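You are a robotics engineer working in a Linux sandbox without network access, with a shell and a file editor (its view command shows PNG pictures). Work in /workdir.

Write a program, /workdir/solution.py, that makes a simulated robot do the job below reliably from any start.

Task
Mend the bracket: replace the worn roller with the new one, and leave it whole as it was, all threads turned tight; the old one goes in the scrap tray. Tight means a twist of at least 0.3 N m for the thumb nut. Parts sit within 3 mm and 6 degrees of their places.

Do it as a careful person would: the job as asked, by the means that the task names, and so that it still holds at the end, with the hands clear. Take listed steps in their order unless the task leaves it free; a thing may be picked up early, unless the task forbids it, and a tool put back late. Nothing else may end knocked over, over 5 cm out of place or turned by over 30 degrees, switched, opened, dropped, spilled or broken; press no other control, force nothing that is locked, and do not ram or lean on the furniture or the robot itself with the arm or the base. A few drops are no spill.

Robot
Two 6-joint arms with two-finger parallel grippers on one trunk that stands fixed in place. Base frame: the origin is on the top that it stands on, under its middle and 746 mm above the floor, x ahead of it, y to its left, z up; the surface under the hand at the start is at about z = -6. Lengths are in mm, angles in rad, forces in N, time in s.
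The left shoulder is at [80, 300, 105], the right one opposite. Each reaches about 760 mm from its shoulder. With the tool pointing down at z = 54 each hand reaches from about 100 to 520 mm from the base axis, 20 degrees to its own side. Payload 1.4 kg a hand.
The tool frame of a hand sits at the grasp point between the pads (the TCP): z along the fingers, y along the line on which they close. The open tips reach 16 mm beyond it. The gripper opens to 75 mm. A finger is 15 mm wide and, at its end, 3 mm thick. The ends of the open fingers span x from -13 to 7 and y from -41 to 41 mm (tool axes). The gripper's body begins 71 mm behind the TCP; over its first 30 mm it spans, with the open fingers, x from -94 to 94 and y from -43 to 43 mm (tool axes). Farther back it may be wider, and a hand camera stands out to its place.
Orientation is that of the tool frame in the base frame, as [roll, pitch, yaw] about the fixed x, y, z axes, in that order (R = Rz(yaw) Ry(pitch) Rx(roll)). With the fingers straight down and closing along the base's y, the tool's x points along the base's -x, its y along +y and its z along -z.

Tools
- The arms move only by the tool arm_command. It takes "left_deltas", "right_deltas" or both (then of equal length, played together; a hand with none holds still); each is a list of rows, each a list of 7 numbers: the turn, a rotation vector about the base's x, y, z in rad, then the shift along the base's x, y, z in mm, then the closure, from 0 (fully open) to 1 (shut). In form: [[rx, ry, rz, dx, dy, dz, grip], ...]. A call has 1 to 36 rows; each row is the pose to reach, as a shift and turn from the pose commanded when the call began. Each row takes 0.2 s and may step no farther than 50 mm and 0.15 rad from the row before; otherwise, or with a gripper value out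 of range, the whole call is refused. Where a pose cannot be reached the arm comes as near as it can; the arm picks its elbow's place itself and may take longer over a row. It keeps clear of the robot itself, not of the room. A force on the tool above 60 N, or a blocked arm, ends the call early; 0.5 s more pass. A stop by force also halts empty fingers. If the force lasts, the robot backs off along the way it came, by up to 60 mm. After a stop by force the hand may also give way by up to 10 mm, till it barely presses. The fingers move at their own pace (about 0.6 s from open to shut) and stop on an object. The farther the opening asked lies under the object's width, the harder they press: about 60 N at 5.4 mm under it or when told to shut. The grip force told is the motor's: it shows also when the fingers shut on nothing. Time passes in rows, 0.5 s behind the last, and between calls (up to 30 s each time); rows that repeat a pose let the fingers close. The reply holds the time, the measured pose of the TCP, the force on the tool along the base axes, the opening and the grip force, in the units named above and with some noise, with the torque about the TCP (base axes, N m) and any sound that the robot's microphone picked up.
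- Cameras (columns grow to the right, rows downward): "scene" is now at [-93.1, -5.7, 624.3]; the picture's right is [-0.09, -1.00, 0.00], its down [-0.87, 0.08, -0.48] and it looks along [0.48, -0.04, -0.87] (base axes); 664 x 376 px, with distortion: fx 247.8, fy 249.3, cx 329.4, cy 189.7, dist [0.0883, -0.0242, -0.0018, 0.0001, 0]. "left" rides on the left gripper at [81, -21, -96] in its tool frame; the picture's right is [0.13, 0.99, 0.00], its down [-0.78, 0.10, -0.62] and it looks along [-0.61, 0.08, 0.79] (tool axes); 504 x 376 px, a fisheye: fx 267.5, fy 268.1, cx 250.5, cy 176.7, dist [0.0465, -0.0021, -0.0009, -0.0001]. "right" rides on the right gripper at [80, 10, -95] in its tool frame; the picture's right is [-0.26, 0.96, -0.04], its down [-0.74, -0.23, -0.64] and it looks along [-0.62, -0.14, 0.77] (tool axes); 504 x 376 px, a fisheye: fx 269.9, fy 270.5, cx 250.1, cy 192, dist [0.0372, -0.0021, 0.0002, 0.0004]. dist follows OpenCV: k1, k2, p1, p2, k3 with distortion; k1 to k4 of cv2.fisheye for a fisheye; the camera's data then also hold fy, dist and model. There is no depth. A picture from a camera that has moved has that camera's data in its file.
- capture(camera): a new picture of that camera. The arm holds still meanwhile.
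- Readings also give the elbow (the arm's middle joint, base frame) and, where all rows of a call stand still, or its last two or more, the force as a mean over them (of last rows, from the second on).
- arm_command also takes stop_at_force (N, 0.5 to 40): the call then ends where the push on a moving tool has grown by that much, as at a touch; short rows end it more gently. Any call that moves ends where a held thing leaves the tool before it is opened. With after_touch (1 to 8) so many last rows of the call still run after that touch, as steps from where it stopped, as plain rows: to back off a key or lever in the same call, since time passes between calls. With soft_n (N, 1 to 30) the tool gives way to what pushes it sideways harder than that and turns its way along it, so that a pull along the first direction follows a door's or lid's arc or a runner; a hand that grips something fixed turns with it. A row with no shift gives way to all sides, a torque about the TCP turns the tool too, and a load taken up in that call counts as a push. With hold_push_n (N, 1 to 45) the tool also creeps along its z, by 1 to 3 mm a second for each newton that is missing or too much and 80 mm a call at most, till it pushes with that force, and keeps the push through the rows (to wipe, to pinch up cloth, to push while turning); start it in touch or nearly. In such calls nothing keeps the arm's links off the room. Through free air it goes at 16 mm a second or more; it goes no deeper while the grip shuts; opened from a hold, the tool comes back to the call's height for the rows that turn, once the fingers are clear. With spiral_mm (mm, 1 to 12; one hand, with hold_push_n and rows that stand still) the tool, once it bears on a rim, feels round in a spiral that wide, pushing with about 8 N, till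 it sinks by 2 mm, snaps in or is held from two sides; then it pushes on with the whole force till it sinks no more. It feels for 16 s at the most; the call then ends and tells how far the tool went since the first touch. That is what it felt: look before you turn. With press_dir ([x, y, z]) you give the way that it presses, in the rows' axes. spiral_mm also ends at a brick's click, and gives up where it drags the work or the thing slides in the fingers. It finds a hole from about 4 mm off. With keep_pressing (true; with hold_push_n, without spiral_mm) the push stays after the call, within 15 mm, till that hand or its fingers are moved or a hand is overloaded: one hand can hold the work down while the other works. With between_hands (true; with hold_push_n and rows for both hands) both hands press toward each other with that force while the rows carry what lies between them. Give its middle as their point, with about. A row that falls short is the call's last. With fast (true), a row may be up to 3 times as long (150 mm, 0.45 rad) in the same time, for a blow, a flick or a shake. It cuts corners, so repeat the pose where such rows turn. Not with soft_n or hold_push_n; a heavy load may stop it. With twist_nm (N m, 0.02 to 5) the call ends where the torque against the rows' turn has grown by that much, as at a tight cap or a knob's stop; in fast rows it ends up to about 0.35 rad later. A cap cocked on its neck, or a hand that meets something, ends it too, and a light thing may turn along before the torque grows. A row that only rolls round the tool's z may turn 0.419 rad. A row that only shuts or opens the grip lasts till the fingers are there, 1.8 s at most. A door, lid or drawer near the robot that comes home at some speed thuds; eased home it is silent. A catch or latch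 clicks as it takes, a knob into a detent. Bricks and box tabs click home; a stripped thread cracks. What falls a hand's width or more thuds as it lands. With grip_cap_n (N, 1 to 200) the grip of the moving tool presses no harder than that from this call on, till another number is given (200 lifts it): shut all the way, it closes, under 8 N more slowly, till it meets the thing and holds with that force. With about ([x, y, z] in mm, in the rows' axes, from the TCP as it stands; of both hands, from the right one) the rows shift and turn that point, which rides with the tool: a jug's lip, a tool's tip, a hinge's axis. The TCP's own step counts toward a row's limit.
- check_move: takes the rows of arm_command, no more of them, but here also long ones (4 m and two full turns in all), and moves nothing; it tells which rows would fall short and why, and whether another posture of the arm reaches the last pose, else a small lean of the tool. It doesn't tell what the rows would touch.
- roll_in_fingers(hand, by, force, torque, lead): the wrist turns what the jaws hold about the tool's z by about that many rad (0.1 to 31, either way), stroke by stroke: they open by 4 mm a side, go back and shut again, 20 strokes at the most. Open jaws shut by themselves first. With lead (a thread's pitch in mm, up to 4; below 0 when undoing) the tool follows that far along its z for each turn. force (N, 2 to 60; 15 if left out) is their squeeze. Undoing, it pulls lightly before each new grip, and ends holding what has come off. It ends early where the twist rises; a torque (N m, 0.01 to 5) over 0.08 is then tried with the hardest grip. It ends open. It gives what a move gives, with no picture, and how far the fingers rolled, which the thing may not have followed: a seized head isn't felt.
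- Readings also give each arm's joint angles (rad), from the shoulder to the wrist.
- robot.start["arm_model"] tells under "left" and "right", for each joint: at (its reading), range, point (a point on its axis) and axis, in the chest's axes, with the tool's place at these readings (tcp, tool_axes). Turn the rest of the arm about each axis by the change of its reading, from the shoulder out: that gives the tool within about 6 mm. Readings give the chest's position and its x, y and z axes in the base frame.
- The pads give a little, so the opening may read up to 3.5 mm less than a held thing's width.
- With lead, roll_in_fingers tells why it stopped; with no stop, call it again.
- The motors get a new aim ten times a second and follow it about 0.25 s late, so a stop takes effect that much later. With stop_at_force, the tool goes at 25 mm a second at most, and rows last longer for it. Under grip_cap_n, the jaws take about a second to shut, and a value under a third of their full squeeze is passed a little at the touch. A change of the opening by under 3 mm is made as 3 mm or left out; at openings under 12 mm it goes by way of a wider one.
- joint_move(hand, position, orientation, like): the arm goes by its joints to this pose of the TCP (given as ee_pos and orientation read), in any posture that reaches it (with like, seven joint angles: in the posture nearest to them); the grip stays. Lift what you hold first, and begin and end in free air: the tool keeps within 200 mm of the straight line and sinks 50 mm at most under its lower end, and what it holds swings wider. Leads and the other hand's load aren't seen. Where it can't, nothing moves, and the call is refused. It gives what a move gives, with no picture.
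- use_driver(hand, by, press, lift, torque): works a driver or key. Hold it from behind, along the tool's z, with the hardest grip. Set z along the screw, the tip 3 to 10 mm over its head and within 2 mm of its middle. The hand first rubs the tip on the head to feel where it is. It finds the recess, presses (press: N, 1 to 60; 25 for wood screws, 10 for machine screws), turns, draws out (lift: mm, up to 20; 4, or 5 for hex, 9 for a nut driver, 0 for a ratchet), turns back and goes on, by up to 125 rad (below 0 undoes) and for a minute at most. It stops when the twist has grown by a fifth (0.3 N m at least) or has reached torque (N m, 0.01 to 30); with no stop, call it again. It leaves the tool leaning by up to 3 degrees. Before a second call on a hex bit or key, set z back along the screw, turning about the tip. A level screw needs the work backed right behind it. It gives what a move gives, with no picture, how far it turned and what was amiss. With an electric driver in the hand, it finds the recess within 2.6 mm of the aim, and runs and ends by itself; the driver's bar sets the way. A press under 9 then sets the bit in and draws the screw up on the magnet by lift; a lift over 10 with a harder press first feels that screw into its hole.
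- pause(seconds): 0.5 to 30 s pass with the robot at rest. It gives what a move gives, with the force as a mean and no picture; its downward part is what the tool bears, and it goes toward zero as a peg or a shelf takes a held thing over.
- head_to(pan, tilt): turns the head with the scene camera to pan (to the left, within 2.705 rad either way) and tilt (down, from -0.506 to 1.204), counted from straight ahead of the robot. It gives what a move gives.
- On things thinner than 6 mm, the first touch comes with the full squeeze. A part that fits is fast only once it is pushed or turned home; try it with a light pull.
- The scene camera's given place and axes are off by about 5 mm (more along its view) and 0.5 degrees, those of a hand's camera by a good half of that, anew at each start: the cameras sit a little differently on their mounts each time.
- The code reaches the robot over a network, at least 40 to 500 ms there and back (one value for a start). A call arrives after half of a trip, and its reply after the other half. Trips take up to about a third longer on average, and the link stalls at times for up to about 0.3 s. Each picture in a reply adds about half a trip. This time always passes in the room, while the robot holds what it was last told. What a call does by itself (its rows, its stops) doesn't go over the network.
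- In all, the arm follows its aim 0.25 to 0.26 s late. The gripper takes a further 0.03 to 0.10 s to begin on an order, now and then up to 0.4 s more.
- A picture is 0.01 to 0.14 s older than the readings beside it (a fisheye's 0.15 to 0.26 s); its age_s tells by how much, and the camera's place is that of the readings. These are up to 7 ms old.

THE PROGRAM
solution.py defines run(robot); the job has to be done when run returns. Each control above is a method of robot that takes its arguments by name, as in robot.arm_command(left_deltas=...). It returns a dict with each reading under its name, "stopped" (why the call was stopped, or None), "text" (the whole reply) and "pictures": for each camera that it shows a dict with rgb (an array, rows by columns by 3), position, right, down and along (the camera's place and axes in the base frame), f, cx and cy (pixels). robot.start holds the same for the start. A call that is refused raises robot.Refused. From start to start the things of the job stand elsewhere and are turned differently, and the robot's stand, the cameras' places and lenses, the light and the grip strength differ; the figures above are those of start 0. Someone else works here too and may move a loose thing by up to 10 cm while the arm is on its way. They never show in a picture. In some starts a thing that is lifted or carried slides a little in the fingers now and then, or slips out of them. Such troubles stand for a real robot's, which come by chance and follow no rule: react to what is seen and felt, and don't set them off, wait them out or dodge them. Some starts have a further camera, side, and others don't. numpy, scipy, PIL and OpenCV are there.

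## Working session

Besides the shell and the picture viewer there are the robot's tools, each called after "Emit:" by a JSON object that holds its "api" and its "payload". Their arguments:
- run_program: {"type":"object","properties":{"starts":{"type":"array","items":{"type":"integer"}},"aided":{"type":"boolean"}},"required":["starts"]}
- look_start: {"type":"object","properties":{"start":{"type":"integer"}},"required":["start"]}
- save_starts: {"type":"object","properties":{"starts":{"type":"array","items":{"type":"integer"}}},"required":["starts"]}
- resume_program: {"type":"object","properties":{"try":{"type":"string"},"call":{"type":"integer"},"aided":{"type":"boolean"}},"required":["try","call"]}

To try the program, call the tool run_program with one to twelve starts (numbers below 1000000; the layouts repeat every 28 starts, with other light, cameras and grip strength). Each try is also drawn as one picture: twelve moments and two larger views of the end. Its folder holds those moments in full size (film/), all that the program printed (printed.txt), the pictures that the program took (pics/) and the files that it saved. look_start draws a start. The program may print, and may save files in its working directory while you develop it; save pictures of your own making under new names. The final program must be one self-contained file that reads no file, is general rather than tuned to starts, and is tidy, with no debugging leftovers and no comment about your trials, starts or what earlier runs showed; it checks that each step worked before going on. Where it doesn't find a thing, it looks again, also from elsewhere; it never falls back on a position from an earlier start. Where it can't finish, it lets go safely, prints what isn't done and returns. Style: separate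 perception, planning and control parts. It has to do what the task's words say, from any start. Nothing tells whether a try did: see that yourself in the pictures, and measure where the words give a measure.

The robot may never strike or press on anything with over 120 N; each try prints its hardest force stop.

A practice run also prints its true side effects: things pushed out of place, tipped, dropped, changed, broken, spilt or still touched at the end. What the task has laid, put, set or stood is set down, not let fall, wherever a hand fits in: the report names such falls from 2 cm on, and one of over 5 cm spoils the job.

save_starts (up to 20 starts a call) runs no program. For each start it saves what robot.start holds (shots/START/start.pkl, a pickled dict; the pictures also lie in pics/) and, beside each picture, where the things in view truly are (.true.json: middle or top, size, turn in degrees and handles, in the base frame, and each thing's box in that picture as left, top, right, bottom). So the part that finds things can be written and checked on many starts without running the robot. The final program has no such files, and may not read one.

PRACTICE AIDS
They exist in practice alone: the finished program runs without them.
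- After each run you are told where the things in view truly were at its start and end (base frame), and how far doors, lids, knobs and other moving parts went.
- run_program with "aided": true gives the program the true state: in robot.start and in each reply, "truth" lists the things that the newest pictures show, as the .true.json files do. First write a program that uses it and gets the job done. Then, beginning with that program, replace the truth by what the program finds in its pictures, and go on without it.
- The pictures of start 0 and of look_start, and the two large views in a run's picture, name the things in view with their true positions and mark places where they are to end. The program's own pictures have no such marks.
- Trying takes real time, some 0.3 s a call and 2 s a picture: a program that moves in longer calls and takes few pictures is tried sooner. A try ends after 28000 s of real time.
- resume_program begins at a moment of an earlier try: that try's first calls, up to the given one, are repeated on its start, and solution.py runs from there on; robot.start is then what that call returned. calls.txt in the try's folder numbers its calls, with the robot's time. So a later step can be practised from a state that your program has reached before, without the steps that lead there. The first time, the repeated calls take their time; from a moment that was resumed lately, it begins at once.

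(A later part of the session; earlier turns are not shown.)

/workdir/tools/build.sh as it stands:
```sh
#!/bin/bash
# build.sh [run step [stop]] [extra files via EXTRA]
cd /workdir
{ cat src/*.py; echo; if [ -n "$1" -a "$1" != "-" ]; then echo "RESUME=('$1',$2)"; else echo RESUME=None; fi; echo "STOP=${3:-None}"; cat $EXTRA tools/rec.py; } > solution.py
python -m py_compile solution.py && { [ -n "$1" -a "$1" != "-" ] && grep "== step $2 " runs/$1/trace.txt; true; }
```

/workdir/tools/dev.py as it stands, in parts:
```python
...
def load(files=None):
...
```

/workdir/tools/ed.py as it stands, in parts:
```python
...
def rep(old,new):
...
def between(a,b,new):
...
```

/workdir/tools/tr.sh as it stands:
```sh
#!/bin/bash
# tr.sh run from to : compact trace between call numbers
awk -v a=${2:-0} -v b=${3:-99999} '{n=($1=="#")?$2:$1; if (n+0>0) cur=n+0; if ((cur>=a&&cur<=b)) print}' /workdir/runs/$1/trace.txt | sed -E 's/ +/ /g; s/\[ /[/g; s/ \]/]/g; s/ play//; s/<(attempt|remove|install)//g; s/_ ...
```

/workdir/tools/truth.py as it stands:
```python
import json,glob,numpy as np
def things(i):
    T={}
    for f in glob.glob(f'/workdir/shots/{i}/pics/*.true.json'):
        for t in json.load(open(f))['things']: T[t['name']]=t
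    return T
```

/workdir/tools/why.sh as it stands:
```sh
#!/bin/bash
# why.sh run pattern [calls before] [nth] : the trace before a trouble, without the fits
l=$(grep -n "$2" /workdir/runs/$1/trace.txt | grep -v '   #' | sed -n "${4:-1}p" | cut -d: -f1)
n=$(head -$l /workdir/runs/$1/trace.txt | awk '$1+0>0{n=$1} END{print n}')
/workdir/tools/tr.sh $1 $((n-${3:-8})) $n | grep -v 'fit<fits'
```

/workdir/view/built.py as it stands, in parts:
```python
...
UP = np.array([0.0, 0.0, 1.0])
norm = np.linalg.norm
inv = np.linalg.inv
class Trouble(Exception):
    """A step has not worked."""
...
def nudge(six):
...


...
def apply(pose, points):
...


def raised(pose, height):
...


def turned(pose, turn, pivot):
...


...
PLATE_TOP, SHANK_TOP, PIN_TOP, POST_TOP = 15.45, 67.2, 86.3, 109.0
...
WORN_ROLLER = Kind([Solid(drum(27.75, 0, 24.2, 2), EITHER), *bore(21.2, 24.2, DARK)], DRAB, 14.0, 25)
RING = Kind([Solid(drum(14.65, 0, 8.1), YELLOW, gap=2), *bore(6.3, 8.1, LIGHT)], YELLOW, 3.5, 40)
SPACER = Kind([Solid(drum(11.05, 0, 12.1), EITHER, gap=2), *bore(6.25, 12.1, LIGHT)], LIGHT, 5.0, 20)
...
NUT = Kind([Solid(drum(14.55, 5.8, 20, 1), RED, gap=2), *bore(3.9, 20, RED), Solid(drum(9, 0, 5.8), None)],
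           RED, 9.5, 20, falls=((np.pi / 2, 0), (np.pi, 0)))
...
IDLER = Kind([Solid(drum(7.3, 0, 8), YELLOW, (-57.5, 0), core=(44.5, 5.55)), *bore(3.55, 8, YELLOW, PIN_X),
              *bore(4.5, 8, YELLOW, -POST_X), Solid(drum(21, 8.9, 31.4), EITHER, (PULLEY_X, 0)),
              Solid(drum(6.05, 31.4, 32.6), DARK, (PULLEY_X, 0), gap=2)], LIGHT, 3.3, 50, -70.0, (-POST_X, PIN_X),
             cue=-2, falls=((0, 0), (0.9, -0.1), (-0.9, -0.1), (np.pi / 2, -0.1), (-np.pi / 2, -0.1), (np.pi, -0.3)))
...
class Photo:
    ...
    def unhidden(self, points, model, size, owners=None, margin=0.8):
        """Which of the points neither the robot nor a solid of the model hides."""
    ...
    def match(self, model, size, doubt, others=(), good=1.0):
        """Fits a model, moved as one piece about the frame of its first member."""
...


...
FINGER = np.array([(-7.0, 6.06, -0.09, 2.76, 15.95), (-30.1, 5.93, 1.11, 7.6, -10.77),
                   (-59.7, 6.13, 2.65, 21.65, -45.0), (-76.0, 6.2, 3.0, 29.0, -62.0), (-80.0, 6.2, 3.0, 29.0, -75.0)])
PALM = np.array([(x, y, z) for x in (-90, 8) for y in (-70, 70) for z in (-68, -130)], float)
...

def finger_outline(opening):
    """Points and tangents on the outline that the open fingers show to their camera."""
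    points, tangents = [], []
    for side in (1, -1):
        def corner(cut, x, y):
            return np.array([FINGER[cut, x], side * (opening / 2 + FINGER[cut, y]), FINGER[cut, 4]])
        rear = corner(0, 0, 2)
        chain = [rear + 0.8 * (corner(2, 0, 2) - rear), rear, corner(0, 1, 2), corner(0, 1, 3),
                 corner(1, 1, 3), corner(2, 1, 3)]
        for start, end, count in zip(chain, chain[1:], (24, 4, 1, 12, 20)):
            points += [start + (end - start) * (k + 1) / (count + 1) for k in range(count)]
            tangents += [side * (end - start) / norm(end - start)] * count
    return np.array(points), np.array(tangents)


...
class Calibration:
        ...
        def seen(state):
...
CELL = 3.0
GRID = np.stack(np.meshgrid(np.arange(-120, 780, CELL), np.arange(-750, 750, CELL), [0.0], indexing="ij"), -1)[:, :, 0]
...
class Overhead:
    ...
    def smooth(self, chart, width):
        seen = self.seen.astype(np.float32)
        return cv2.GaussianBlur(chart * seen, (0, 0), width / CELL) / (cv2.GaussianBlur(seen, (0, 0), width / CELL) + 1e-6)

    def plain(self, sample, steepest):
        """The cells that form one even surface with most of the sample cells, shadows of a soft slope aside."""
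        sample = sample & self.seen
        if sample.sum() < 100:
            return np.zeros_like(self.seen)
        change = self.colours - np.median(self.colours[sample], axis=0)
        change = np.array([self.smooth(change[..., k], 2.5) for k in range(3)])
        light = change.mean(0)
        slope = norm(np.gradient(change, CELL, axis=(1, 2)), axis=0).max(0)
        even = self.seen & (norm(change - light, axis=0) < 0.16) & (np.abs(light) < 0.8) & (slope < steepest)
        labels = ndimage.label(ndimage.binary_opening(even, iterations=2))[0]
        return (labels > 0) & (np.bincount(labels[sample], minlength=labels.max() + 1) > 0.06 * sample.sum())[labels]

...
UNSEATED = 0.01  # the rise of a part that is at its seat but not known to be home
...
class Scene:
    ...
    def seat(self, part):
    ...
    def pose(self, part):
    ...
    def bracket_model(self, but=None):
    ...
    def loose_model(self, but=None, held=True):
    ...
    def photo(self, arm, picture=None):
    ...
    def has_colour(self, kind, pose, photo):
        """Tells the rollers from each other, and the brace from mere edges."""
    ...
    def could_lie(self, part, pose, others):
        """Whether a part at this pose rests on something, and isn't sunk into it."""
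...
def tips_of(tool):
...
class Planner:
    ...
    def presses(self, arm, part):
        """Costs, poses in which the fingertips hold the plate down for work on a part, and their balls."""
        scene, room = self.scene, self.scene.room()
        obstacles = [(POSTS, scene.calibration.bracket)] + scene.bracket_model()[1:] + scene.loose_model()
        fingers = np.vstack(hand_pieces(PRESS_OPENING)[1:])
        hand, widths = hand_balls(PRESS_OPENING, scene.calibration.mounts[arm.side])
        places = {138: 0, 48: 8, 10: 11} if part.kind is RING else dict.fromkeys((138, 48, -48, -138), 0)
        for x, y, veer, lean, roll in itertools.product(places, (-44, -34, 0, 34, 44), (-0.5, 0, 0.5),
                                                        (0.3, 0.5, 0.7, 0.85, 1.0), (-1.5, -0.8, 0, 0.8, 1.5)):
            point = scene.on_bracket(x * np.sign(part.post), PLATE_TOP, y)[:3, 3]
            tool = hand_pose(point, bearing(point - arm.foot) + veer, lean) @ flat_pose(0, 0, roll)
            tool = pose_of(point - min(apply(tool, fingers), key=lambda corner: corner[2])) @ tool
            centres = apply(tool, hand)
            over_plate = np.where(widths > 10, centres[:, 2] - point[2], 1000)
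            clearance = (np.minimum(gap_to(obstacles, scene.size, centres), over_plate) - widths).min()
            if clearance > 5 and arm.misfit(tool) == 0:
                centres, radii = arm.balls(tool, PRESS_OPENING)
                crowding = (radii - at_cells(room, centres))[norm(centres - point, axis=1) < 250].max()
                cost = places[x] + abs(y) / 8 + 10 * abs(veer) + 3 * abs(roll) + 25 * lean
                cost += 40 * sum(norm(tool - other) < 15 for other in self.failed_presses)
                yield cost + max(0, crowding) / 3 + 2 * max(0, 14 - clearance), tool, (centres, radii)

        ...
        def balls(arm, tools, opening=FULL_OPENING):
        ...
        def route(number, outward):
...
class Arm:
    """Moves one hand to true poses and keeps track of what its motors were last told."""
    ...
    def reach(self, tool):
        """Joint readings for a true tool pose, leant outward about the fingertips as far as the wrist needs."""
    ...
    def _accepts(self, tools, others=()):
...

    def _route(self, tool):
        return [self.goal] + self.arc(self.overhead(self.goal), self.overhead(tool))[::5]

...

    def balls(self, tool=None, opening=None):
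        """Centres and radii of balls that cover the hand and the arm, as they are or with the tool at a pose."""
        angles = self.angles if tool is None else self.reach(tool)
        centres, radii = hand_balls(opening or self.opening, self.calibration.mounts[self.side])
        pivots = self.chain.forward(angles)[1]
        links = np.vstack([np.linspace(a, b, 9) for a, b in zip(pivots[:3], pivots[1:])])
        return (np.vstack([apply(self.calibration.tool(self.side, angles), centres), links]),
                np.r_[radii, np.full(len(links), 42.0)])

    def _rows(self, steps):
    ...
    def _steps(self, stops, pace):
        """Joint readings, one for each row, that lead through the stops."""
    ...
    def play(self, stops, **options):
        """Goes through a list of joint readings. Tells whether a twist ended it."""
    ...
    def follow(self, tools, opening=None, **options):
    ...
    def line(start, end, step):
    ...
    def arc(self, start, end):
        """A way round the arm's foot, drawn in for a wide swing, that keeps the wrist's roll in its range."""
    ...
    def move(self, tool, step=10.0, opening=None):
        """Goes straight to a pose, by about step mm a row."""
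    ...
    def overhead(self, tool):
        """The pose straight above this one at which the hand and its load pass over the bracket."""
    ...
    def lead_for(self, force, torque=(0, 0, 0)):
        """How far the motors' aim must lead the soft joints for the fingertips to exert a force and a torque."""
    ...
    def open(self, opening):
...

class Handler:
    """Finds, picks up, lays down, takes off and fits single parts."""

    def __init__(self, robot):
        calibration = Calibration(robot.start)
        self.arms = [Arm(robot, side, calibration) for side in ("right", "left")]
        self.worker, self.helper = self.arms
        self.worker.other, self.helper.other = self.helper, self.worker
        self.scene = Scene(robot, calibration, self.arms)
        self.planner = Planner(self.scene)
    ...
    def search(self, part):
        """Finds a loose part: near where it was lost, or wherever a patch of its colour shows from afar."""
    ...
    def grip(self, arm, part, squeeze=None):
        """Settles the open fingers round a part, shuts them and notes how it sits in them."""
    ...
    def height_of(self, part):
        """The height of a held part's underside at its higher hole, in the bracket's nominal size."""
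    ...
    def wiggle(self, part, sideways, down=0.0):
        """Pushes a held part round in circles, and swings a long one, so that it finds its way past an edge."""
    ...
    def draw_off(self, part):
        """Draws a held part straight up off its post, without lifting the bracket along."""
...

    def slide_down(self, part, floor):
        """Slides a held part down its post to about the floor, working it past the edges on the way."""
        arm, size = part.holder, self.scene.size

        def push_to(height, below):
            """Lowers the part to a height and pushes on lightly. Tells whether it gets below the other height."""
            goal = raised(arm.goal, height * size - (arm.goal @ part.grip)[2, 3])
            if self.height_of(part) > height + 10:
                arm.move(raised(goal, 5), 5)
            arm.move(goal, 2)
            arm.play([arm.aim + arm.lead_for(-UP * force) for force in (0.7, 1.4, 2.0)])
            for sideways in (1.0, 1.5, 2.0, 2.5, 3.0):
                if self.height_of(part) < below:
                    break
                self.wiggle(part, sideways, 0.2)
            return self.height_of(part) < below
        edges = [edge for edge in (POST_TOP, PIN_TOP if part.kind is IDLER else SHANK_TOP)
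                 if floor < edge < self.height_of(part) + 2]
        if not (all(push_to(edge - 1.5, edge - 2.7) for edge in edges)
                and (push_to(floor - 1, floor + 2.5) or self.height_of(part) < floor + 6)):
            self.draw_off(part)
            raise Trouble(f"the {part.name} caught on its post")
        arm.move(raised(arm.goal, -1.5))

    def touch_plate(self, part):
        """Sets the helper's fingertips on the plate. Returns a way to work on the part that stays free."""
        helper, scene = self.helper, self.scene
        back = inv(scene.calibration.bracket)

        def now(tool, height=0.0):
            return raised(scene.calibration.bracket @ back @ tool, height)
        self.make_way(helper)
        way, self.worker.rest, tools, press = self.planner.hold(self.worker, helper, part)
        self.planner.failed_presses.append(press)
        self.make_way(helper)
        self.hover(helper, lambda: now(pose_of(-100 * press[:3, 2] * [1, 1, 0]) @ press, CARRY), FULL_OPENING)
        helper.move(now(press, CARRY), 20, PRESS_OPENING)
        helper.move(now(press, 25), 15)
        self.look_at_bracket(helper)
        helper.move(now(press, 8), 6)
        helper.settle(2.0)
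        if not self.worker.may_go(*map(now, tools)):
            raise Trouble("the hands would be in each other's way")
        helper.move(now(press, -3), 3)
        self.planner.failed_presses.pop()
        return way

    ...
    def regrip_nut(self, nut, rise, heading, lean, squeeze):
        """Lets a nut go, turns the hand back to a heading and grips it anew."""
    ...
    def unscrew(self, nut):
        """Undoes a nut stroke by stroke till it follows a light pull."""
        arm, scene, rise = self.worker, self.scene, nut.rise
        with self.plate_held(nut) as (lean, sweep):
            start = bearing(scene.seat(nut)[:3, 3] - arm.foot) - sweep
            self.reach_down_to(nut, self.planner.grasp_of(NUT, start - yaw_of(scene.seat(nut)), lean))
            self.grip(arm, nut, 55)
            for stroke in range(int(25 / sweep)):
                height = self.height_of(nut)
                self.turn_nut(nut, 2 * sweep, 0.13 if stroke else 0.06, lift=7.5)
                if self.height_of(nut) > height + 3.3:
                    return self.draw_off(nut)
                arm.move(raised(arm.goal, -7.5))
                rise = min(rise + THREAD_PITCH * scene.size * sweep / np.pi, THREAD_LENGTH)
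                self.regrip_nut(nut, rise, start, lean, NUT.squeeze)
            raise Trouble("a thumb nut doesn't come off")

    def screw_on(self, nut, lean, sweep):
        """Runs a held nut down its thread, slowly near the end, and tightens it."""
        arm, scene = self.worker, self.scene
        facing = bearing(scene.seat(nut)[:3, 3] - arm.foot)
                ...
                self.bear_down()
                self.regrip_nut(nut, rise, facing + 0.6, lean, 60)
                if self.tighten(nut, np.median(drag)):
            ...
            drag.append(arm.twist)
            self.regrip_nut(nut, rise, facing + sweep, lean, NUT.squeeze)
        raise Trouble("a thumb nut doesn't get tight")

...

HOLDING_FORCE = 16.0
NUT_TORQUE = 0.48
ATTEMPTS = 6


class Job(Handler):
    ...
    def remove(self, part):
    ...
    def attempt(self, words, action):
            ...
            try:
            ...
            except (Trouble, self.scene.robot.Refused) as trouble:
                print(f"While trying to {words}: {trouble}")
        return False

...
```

```bash
cd /workdir && grep -c "left the tool" runs/022_*/trace.txt | tr '\n' ' '; python - <<'E'
import sys; sys.path.insert(0,'tools')
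from ed import *
rep('''            self.regrip_nut(nut, rise, facing + sweep, lean, NUT.squeeze)
        raise Trouble("a thumb nut doesn't get tight")''','''            self.regrip_nut(nut, rise, facing + sweep, lean, NUT.squeeze if rise > UNSEATED else FIRM_SQUEEZE)
        raise Trouble("a thumb nut doesn't get tight")''')
rep("facing + 0.6, lean, 60)","facing + 0.6, lean, FIRM_SQUEEZE)")
rep("self.grip(arm, nut, 55)","self.grip(arm, nut, FIRM_SQUEEZE)")
rep('''HOLDING_FORCE = 16.0
NUT_TORQUE = 0.48
ATTEMPTS = 6
''','''ATTEMPTS = 8
''')
rep('''class Handler:
''','''HOLDING_FORCE, FIRM_SQUEEZE = 24.0, 58.0  # N
NUT_TORQUE = 0.48  # N m, with a margin for the error of the reading


class Handler:
''')
rep("else dict.fromkeys((138, 48, -48, -138), 0)","else {138: 30, 48: 0, -48: 0, -138: 0}")
between('''    def _route(self, tool):''','''    def balls(self''','''    def route(self, start, end):
        """A few poses on the way that the hand travels from a start to above an end."""
        return [start] + self.arc(self.overhead(start), self.overhead(end))[::-4][::-1]

    def may_go(self, *tools):
        """Whether the robot takes these poses, and the way to them, to be clear of itself."""
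        return self._accepts(self.route(self.goal, tools[0]) + list(tools))

    def may_go_beside(self, rest, tools, other_tool):
        """The same, once the other hand has gone to a pose while this one waits at a rest."""
        first = self.other.route(self.other.goal, other_tool) + [other_tool]
        then = self.route(rest, tools[0]) + tools
        return self._accepts([rest] * len(first) + then, first + [other_tool] * len(then))

''')
between('''    def slide_down(self, part, floor):''','''    def touch_plate''','''    def push_to(self, part, height, below):
        """Lowers a part on its post to a height and pushes on lightly. Tells whether it gets below the other one."""
        arm, scene = part.holder, self.scene
        goal = raised(arm.goal, height * scene.size - (arm.goal @ part.grip)[2, 3])
        if self.height_of(part) > height + 10:
            arm.move(raised(goal, 5), 5)
        arm.move(goal, 2)
        arm.play([arm.aim + arm.lead_for(-UP * force) for force in (0.7, 1.4, 2.0)])
        for sideways in (1.0, 1.5, 2.0, 2.5, 3.0):
            if self.height_of(part) < below:
                break
            self.wiggle(part, sideways, 0.2)
            if norm(apply(scene.pose(part) - scene.seat(part), part.kind.grip_point)[:2]) > 4.5:
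                return False
        return self.height_of(part) < below

    def slide_down(self, part, floor):
        """Slides a held part down its post to about the floor, working it past the edges on the way."""
        edges = [edge for edge in (POST_TOP, PIN_TOP if part.kind is IDLER else SHANK_TOP)
                 if floor < edge < self.height_of(part) + 2]
        if not (all(self.push_to(part, edge - 1.5, edge - 2.7) for edge in edges)
                and (self.push_to(part, floor - 1, floor + 2.5) or self.height_of(part) < floor + 6)):
            part.is_askew = True
            self.draw_off(part)
            raise Trouble(f"the {part.name} caught on its post")
        part.holder.move(raised(part.holder.goal, -1.5))

''')
E
awk 'length>120{print FILENAME":"FNR": "$0}' src/*.py
```

```text
runs/022_start112/trace.txt:1 runs/022_start113/trace.txt:0 runs/022_start115/trace.txt:2 runs/022_start130/trace.txt:2 runs/022_start133/trace.txt:0 runs/022_start163/trace.txt:2 runs/022_start44/trace.txt:1 runs/022_start45/trace.txt:1 runs/022_start47/trace.txt:0 runs/022_start52/trace.txt:2 runs/022_start53/trace.txt:1 runs/022_start54/trace.txt:1 src/d_photo.py:248:     return [PALM] + [np.array([(x, side * (opening / 2 + y), cut[4]) for cut in cuts for x in cut[:2] for y in cut[2:4]])
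src/f_overhead.py:41:         return cv2.GaussianBlur(chart * seen, (0, 0), width / CELL) / (cv2.GaussianBlur(seen, (0, 0), width / CELL) + 1e-6)
src/f_overhead.py:67:             labels = ndimage.label(seen & ((signal > 0.55 * merit[peak]) | (distance < width / 3)) & (distance < 260))[0]
src/g_scene.py:181:         points = GRID[under][photo.unhidden(GRID[under], self.bracket_model() + self.loose_model(), self.size, margin=7)]
src/g_scene.py:221:         quality = match.quality * (credible and self.has_colour(kind, pose, photo) and self.could_lie(part, pose, others))
src/g_scene.py:293:             part.grip = part.grip @ nudge(np.linalg.solve(match.information + firmness, match.pull + firmness @ expected))
src/h_plan.py:275:             return balls(worker, [tool for end in (0, -1) for tool in worker.arc(rest, worker.overhead(tools[end]))[::2]])
src/n_job.py:365:         tools = [raised(turned(arm.goal, UP * a, axis), climb * a) for a in np.linspace(0, angle, int(abs(angle) / step) + 2)]
src/n_job.py:549:         steps += [("put the worn roller in the scrap tray", functools.partial(self.scrap, parts[WORN_ROLLER, self.post]))]
```

```bash
cd /workdir && python - <<'E'
import sys; sys.path.insert(0,'tools')
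from ed import *
between("    return [PALM] + [np.array([(x, side","\n\ndef finger_outline",'''    def piece(cuts, side):
        return np.array([(x, side * (opening / 2 + y), cut[4]) for cut in cuts for x in cut[:2] for y in cut[2:4]])
    return [PALM] + [piece(cuts, side) for cuts in (FINGER[:2], FINGER[1:]) for side in (1, -1)]
''')
between("        seen = self.seen.astype(np.float32)\n","\n    def plain",'''        seen = self.seen.astype(np.float32)
        total, weight = (cv2.GaussianBlur(image, (0, 0), width / CELL) for image in (chart * seen, seen))
        return total / (weight + 1e-6)
''')
rep('''            labels = ndimage.label(seen & ((signal > 0.55 * merit[peak]) | (distance < width / 3)) & (distance < 260))[0]
''','''            strong = (signal > 0.55 * merit[peak]) | (distance < width / 3)
            labels = ndimage.label(seen & strong & (distance < 260))[0]
''')
rep('''        points = GRID[under][photo.unhidden(GRID[under], self.bracket_model() + self.loose_model(), self.size, margin=7)]
''','''        things = self.bracket_model() + self.loose_model()
        points = GRID[under][photo.unhidden(GRID[under], things, self.size, margin=7)]
''')
rep('''        quality = match.quality * (credible and self.has_colour(kind, pose, photo) and self.could_lie(part, pose, others))
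        return quality, levelled''','''        credible = credible and self.has_colour(kind, pose, photo) and self.could_lie(part, pose, others)
        return match.quality * credible, levelled''')
rep('''            part.grip = part.grip @ nudge(np.linalg.solve(match.information + firmness, match.pull + firmness @ expected))
''','''            blend = np.linalg.solve(match.information + firmness, match.pull + firmness @ expected)
            part.grip = part.grip @ nudge(blend)
''')
rep('''            return balls(worker, [tool for end in (0, -1) for tool in worker.arc(rest, worker.overhead(tools[end]))[::2]])
''','''            first, last = (worker.arc(rest, worker.overhead(tools[end])) for end in (0, -1))
            return balls(worker, first[::2] + last[::2])
''')
rep('''        tools = [raised(turned(arm.goal, UP * a, axis), climb * a) for a in np.linspace(0, angle, int(abs(angle) / step) + 2)]
        return arm.follow(tools[1:] + [raised''','''        turns = np.linspace(0, angle, int(abs(angle) / step) + 2)[1:]
        tools = [raised(turned(arm.goal, UP * turn, axis), climb * turn) for turn in turns]
        return arm.follow(tools + [raised''')
rep('''        steps += [("put the worn roller in the scrap tray", functools.partial(self.scrap, parts[WORN_ROLLER, self.post]))]
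''','''        steps += [("scrap the worn roller", functools.partial(self.scrap, parts[WORN_ROLLER, self.post]))]
''')
E
cat > tools/unused.py <<'E'
import ast,glob,re,collections
src=''.join(open(f).read() for f in sorted(glob.glob('/workdir/src/*.py'))); t=ast.parse(src)
loads=collections.Counter(); stores=set()
for n in ast.walk(t):
    if isinstance(n,ast.Name): (loads.update([n.id]) if isinstance(n.ctx,ast.Load) else stores.add(n.id))
    elif isinstance(n,ast.Attribute): (loads.update([n.attr]) if isinstance(n.ctx,ast.Load) else stores.add(n.attr))
    elif isinstance(n,(ast.FunctionDef,ast.ClassDef)): stores.add(n.name)
    elif isinstance(n,ast.alias): stores.add(n.asname or n.name)
    elif isinstance(n,ast.arg): stores.add(n.arg)
print('unused',sorted(s for s in stores if not loads[s]))
import builtins
top={n.name for n in t.body if isinstance(n,(ast.FunctionDef,ast.ClassDef))}|{x.id for n in t.body if isinstance(n,(ast.Assign,ast.AugAssign)) for x in ast.walk(n) if isinstance(x,ast.Name) and isinstance(x.ctx,ast.Store)}|{a.asname or a.name for n in t.body if isinstance(n,(ast.Import,ast.ImportFrom)) for a in n.names}|set(dir(builtins))
fs=[n for n in t.body if isinstance(n,ast.FunctionDef)]+[f for n in t.body if isinstance(n,ast.ClassDef) for f in n.body if isinstance(f,ast.FunctionDef)]
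for f in fs:
    st={x.id for x in ast.walk(f) if isinstance(x,ast.Name) and isinstance(x.ctx,ast.Store)}|{x.arg for x in ast.walk(f) if isinstance(x,ast.arg)}|{x.name for x in ast.walk(f) if isinstance(x,(ast.FunctionDef,ast.ExceptHandler)) and x is not f and x.name}
    ld={x.id for x in ast.walk(f) if isinstance(x,ast.Name) and isinstance(x.ctx,ast.Load)}
    if st-ld-{'_','self'}: print(f.name,'unused',st-ld-{'_','self'})
    if ld-st-top: print(f.name,'UNDEFINED',ld-st-top)
print(len(src.split('\n')),'lines; long:',[i for i,l in enumerate(src.split('\n')) if len(l)>120])
E
python tools/unused.py; cat tools/t_hold.py | head -30
```

```text
unused ['_', '__init__', 'run']
2258 lines; long: []
import sys; sys.path.insert(0,'/workdir/tools')
from dev import *
from truth import things
import time
m=load()
globals().update({k:v for k,v in m.__dict__.items() if not k.startswith('__')})
LEAF={14:([655,-5],-57)}
for i in (map(int,sys.argv[2:]) if sys.argv[2:] else range(int(sys.argv[1]),28,2)):
    R=FakeRobot(); R.start=pickle.load(open(f'/workdir/shots/{i}/start.pkl','rb')); j=Job(R); sc=j.scene; P=j.planner
    ph=list(sc.fixed_photos(R.start['pictures'])); assert any(map(sc.find_bracket,ph))
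    j.post=-POST_X
    for x,k in ((-POST_X,WORN_ROLLER),(POST_X,ROLLER)): sc.parts[k,x]=Part('r',k,x)
    for p in ph+[sc.photo(a,R.start['pictures'][a.side]) for a in j.arms]: sc.chart_table(p)
    sc.tray=find_tray(ph[0])
    T=things(i); l=T.get('leaflet'); pts=np.array([[2000.,0,0]])
    if l:
        w,d,h=l['size']; pts=apply(flat_pose(*l['centre'][:2],np.radians(l['yaw'])),[(x,-d/2+z*0.49,z) for x in np.linspace(-w/2,w/2,40) for z in np.linspace(0,h,30)])
    leaf=(pts,np.zeros(len(pts)))
    w,h=P.worker_and_helper()
    for a in j.arms: a.swing_radius=P.swing_radius(a)
    g=lambda a,tools:round(min(gap_between(a.balls(t,75),leaf) for t in tools))
    o=f'{i} swing {w.swing_radius} {h.swing_radius} views '+' '.join(f'{len(v)}:{g(a,v)}' for r in (DRAWN_IN,315) for a in (w,h) for v in [list(P.table_views(a,r))])
    for key in ((NUT,-POST_X),(NUT,POST_X),(RING,-POST_X)):
        if key[0] is RING:
            for k,p in sc.parts.items():
                if k[0] in (NUT,BUSH,BRACE,IDLER) or k==(SPACER,-POST_X): p.rise=None
        t=time.time(); H=list(itertools.islice(P.holds(w,h,sc.parts[key]),0,30,10))
        if not H: o+=' | NONE'; continue
        way,rest,tools,press=H[0]
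        o+=f" | {len(H)} {way if key[0] is NUT else ''} out {abs(heading_of(rest)):.1f} {(apply(inv(sc.calibration.bracket),tips_of(press))/sc.size)[:2].astype(int)} leaf {g(h,h.arc(h.rest,raised(press,CARRY))+[press,raised(press,60)])} {time.time()-t:.0f}s"
```

```bash
cd /workdir && for r in runs/01[68]_* runs/02[02]_*; do grep -B4 "slipped out" $r/trace.txt | grep -E "let_go|slipped|left the tool" | sed -E 's/.*(stopped in row [0-9]+).*/\1/; s/.*play \[([^]]*)\] . tips (\[[^]]*\]).*/\2/; s/While trying to//; s/: the.*//' | tr '\n' ' ' | sed "s|^\(.\)|${r:5} \1|; s/  */ /g"; [ -n "$(grep 'slipped out' $r/trace.txt)" ] && echo; done | cut -c1-260
```

```text
016_start37 stopped in row 22 [ 41.6 -35.5 135. ] fit the axle brace 
016_start51 stopped in row 3 [-69.1 1.5 94.8] take off the idler arm 
018_start107 stopped in row 2 [-143.8 -202.3 9.8] take off the bush 
018_start78 stopped in row 3 [ 107.5 -261.8 20.4] fit the idler arm 
020_start33 stopped in row 4 [-70.2 0.3 96.9] take off the idler arm 
020_start34 stopped in row 4 [ 285.6 -304.8 95.4] fit the axle brace 
020_start35 [380.2 -59.3 14.6] take off the axle brace stopped in row 4 [-176. -276.8 100.8] put the worn roller in the scrap tray stopped in row 18 [100.1 -18. 137.9] fit the bush 
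022_start163 take off the retaining ring 
022_start44 stopped in row 7 [129.2 126.4 141.7] fit the retaining ring 
022_start45 stopped in row 3 [ 252.9 -291.5 22.4] fit the axle brace 
022_start52 [-94.3 -0.5 68.3] put the worn roller in the scrap tray stopped in row 5 [ 374.1 -225.9 123.5] fit the new roller 
022_start54 stopped in row 7 [ 14.7 -104.8 21.4] take off the spacer 
```

```bash
cd /workdir && W=150 tools/why.sh 022_start163 "slipped out" 16 | cut -c1-150; cat tools/onetry.py
```

```text
 469 [settle<grip<pull_off_ring] l tips [-94.7 0.6 54.] F [-0.7, 0.4, -0.5] Tz 0.01 g 0.2 o 45.1
 470 [shut<grip<pull_off_ring] l tips [-95.3 0.1 53.9] F [-0.2, -0.1, 0.5] Tz 0.01 g 35.2 o 26.6
 471 [pull_off_ring] l tips [-95. 0.2 54.5] F [1.0, -0.5, -1.0] Tz 0.04 g 35.0 o 26.6 part [-94.8 0. 48.9]
 472 [pull_off_ring] l tips [-95.1 0.1 55.3] F [3.0, -1.0, -3.2] Tz -0.02 g 34.3 o 26.6 part [-94.8 -0.1 49.7]
 473 [pull_off_ring] l tips [-95.7 0.1 55.6] F [2.8, 0.7, -6.4] Tz 0.0 g 35.0 o 26.6 part [-95.5 -0.1 50.]
 474 [pull_off_ring] l tips [-95. 0.3 55.5] F [0.6, -0.5, -7.4] Tz 0.02 g 34.7 o 26.6 part [-94.7 0.2 49.9]
 475 [pull_off_ring] l tips [-95. 0.5 56.1] F [3.3, -0.1, -8.3] Tz 0.01 g 34.8 o 26.6 part [-94.7 0.3 50.6]
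 476 [pull_off_ring] l tips [-94. -0.4 56.5] F [2.0, -1.3, -10.6] Tz 0.15 g 32.6 o 26.3 part [-93.7 -0.6 50.9]
 477 [pull_off_ring] l tips [-92.4 -0.9 56.9] F [1.7, -2.1, -11.0] Tz 0.05 g 30.5 o 25.2 part [-92.1 -1.1 51.4]
 478 [pull_off_ring] l tips [-92.5 -0.8 56.9] F [-1.4, 0.4, -13.8] Tz 0.04 g 35.2 o 25.2 part [-92.2 -1.1 51.4]
 # 479 arm_command ['heard: pop', 'stopped in row 2 (left hand): the held thing left the tool; the commanded pose is now the measured one']
 480 [open<let_go<_command] l tips [-96.8 3.9 105.2] F [0.7, 0.1, 1.1] Tz -0.01 g 0.0 o 41.1
 481 [travel<go_to_rest<plate_held] l tips [-161.4 -238.5 188.5] F [-1.0, -0.2, 0.5] Tz 0.01 g 0.2 o 74.7
 482 [ease_off<plate_held<__exit__] r tips [-19.2 47.6 23.2] F [-2.1, -1.0, 3.3] Tz 0.03 g 0.0 o 13.7
 483 [move<travel<go_to_rest] r tips [-8.6 42.5 119.] F [-1.0, -1.0, -1.9] Tz -0.01 g 0.0 o 13.7
 484 [travel<go_to_rest<plate_held] r tips [424.9 -23.5 176.] F [-0.1, 0.2, 0.8] Tz 0.0 g 0.1 o 74.7
 485 [settle<travel<go_to_rest] r tips [422.8 -21.7 181.8] F [-0.4, 0.6, -0.3] Tz -0.04 g 0.1 o 74.7
While trying to take off the retaining ring: the retaining ring slipped out of the fingers
ATTEMPTS=2
def _gu(s,undone): print('Not done',undone[0])
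Job.give_up=_gu
```

```bash
cd /workdir && python - <<'E'
import re,glob,numpy as np
for r in sorted(glob.glob('runs/01[68]_*')+glob.glob('runs/02*_*')):
    T=open(r+'/trace.txt').read().split('\n'); o=[]
    s=[l for l in T if 'shut<grip<pull_off_ring' in l]; p=[l for l in T if re.search(r'play \[pull_off_ring',l)]
    if not s or len(p)<2: continue
    f=lambda l:(float(re.search(r'tips \[(.*?)\]',l)[1].split()[2]),float(re.search(r' o (\S+)',l)[1]),float(re.search(r'F \[(.*?)\]',l)[1].split(',')[2]))
    a=f(s[0]); P=[f(l) for l in p]; k=next((i for i,x in enumerate(P) if x[0]>a[0]+5),len(P)-1)
    print(f"{r[14:]}: {a[0]} +{P[k-1][0]-a[0]:.1f} do{P[k-1][1]-a[1]:.1f} F{P[k-1][2]:.0f} j{P[k][0]-a[0]:.0f}",end=' | ')
E
```

```text
Traceback (most recent call last):
  File "<stdin>", line 7, in <module>
  File "<stdin>", line 6, in <lambda>
IndexError: list index out of range
```

```bash
cd /workdir && cat > tools/pulls.py <<'E'
import re,glob,sys,numpy as np
for r in sorted(glob.glob(f'runs/{sys.argv[1]}_*')):
    T=open(r+'/trace.txt').read().split('\n'); o=[]
    s=[l for l in T if 'shut<grip<pull_off_ring' in l]; p=[l for l in T if re.search(r'play \[pull_off_ring',l)]
    if not s or len(p)<2: continue
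    f=lambda l:(float(re.search(r'tips \[(.*?)\]',l)[1].split()[2]),float(re.search(r' o (\S+)',l)[1]),float(re.search(r'F \[(.*?)\]',l)[1].replace(',',' ').split()[2]))
    a=f(s[0]); P=[f(l) for l in p]; k=next((i for i,x in enumerate(P) if x[0]>a[0]+5),len(P)-1)
    print(f"{r[14:]}: {a[0]} +{P[k-1][0]-a[0]:.1f} do{P[k-1][1]-a[1]:.1f} F{P[k-1][2]:.0f} j{P[k][0]-a[0]:.0f}",end=' | ')
E
python tools/pulls.py '0[12][0268]'
```

```text
19: 52.4 +1.1 do0.0 F-6 j17 | 30: 53.5 +1.4 do-0.3 F-11 j25 | 37: 56.6 +2.4 do0.0 F-16 j49 | 48: 55.3 +4.7 do-0.2 F-15 j79 | 49: 52.5 +3.8 do-0.1 F-15 j56 | 50: 52.3 +0.2 do-0.3 F-2 j7 | 102: 51.1 +1.7 do0.0 F-8 j19 | 107: 50.4 +2.2 do0.0 F-13 j32 | 42: 51.5 +2.7 do0.0 F-14 j39 | 55: 49.9 +3.5 do0.0 F-15 j59 | 69: 49.6 +1.0 do0.0 F-5 j23 | 76: 52.8 +3.5 do0.0 F-18 j71 | 77: 52.6 +3.2 do0.0 F-18 j48 | 78: 50.2 +0.7 do0.0 F-10 j18 | 104: 51.9 +3.3 do-0.4 F-18 j81 | 105: 52.6 +1.8 do0.0 F-8 j27 | 32: 51.0 +1.9 do0.0 F-16 j26 | 33: 50.9 +1.9 do0.0 F-18 j55 | 34: 51.2 +1.9 do0.0 F-14 j28 | 35: 51.0 +1.3 do0.0 F-9 j26 | 36: 52.4 +3.8 do-0.3 F-15 j53 | 38: 51.3 +2.5 do-0.2 F-14 j48 | 39: 50.8 +3.9 do0.0 F-18 j58 | 40: 51.8 +2.8 do0.0 F-18 j35 | 98: 52.2 +2.8 do0.0 F-19 j55 | 112: 49.6 +1.0 do0.0 F-5 j8 | 113: 50.3 +3.3 do0.0 F-15 j44 | 115: 51.1 +2.3 do0.0 F-20 j32 | 130: 50.7 +2.6 do0.0 F-18 j39 | 133: 52.7 +1.7 do0.0 F-7 j17 | 163: 53.9 +1.8 do-1.4 F-1 j8 | 44: 51.1 +3.1 do-0.2 F-15 j58 | 45: 51.1 +1.7 do0.0 F-14 j31 | 47: 51.3 +2.0 do-0.3 F-13 j45 | 52: 51.5 +1.5 do0.0 F-14 j37 | 53: 51.4 +2.2 do0.0 F-16 j29 | 54: 51.8 +2.8 do0.0 F-14 j44 | 
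```

```bash
cd /workdir && python - <<'E'
import sys; sys.path.insert(0,'tools')
from ed import *
rep("YELLOW, 3.5, 40)","YELLOW, 3.0, 40)")
E
cat > tools/drop.py <<'E'

# ---- development only: lets carried parts fall on purpose, to practise finding them again
_travel=Arm.travel; _drops={}
def _dropping(self,tool,opening=None):
    if 'rng' not in _drops:
        _drops['rng']=r=np.random.default_rng(int(_R[0].start['pictures']['scene']['rgb'].sum())+DROP_SEED); _drops['todo']=list(r.choice(DROP_STEPS,DROP_COUNT,replace=DROP_COUNT>len(DROP_STEPS)))
    k=_K[0]-1
    if self.load and k in _drops['todo']:
        _drops['todo'].remove(k); up,over=self.overhead(self.goal),self.overhead(tool)
        way=self.line(self.goal,up,20); arc=self.arc(up,over); way+=arc[:int(len(arc)*_drops['rng'].uniform(0.1,1))]
        self.follow(way[:-2] or way); self.goal=way[-1]
        steps=self._steps([self.reach(t) for t in way[-2:]],1); rows=self._rows(steps)
        for row in rows[self.side+'_deltas']: row[6]=float(1-(self.load.kind.width+8)/75)
        self.robot.arm_command(**rows); self.aim=steps[-1]; print('DROP',k,self.load.name,(apply(inv(self.calibration.bracket),tips_of(self.goal))).round())
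        return self.open(self.load.kind.width+8)
    return _travel(self,tool,opening)
Arm.travel=_dropping
E
echo 'DROP_SEED=0; DROP_STEPS=[0,1,2,3,6,7,8,9,10,11,14,15,16,17]; DROP_COUNT=5' > /tmp/x.py; EXTRA="/tmp/x.py tools/drop.py" tools/build.sh
```

```text
(no output)
```

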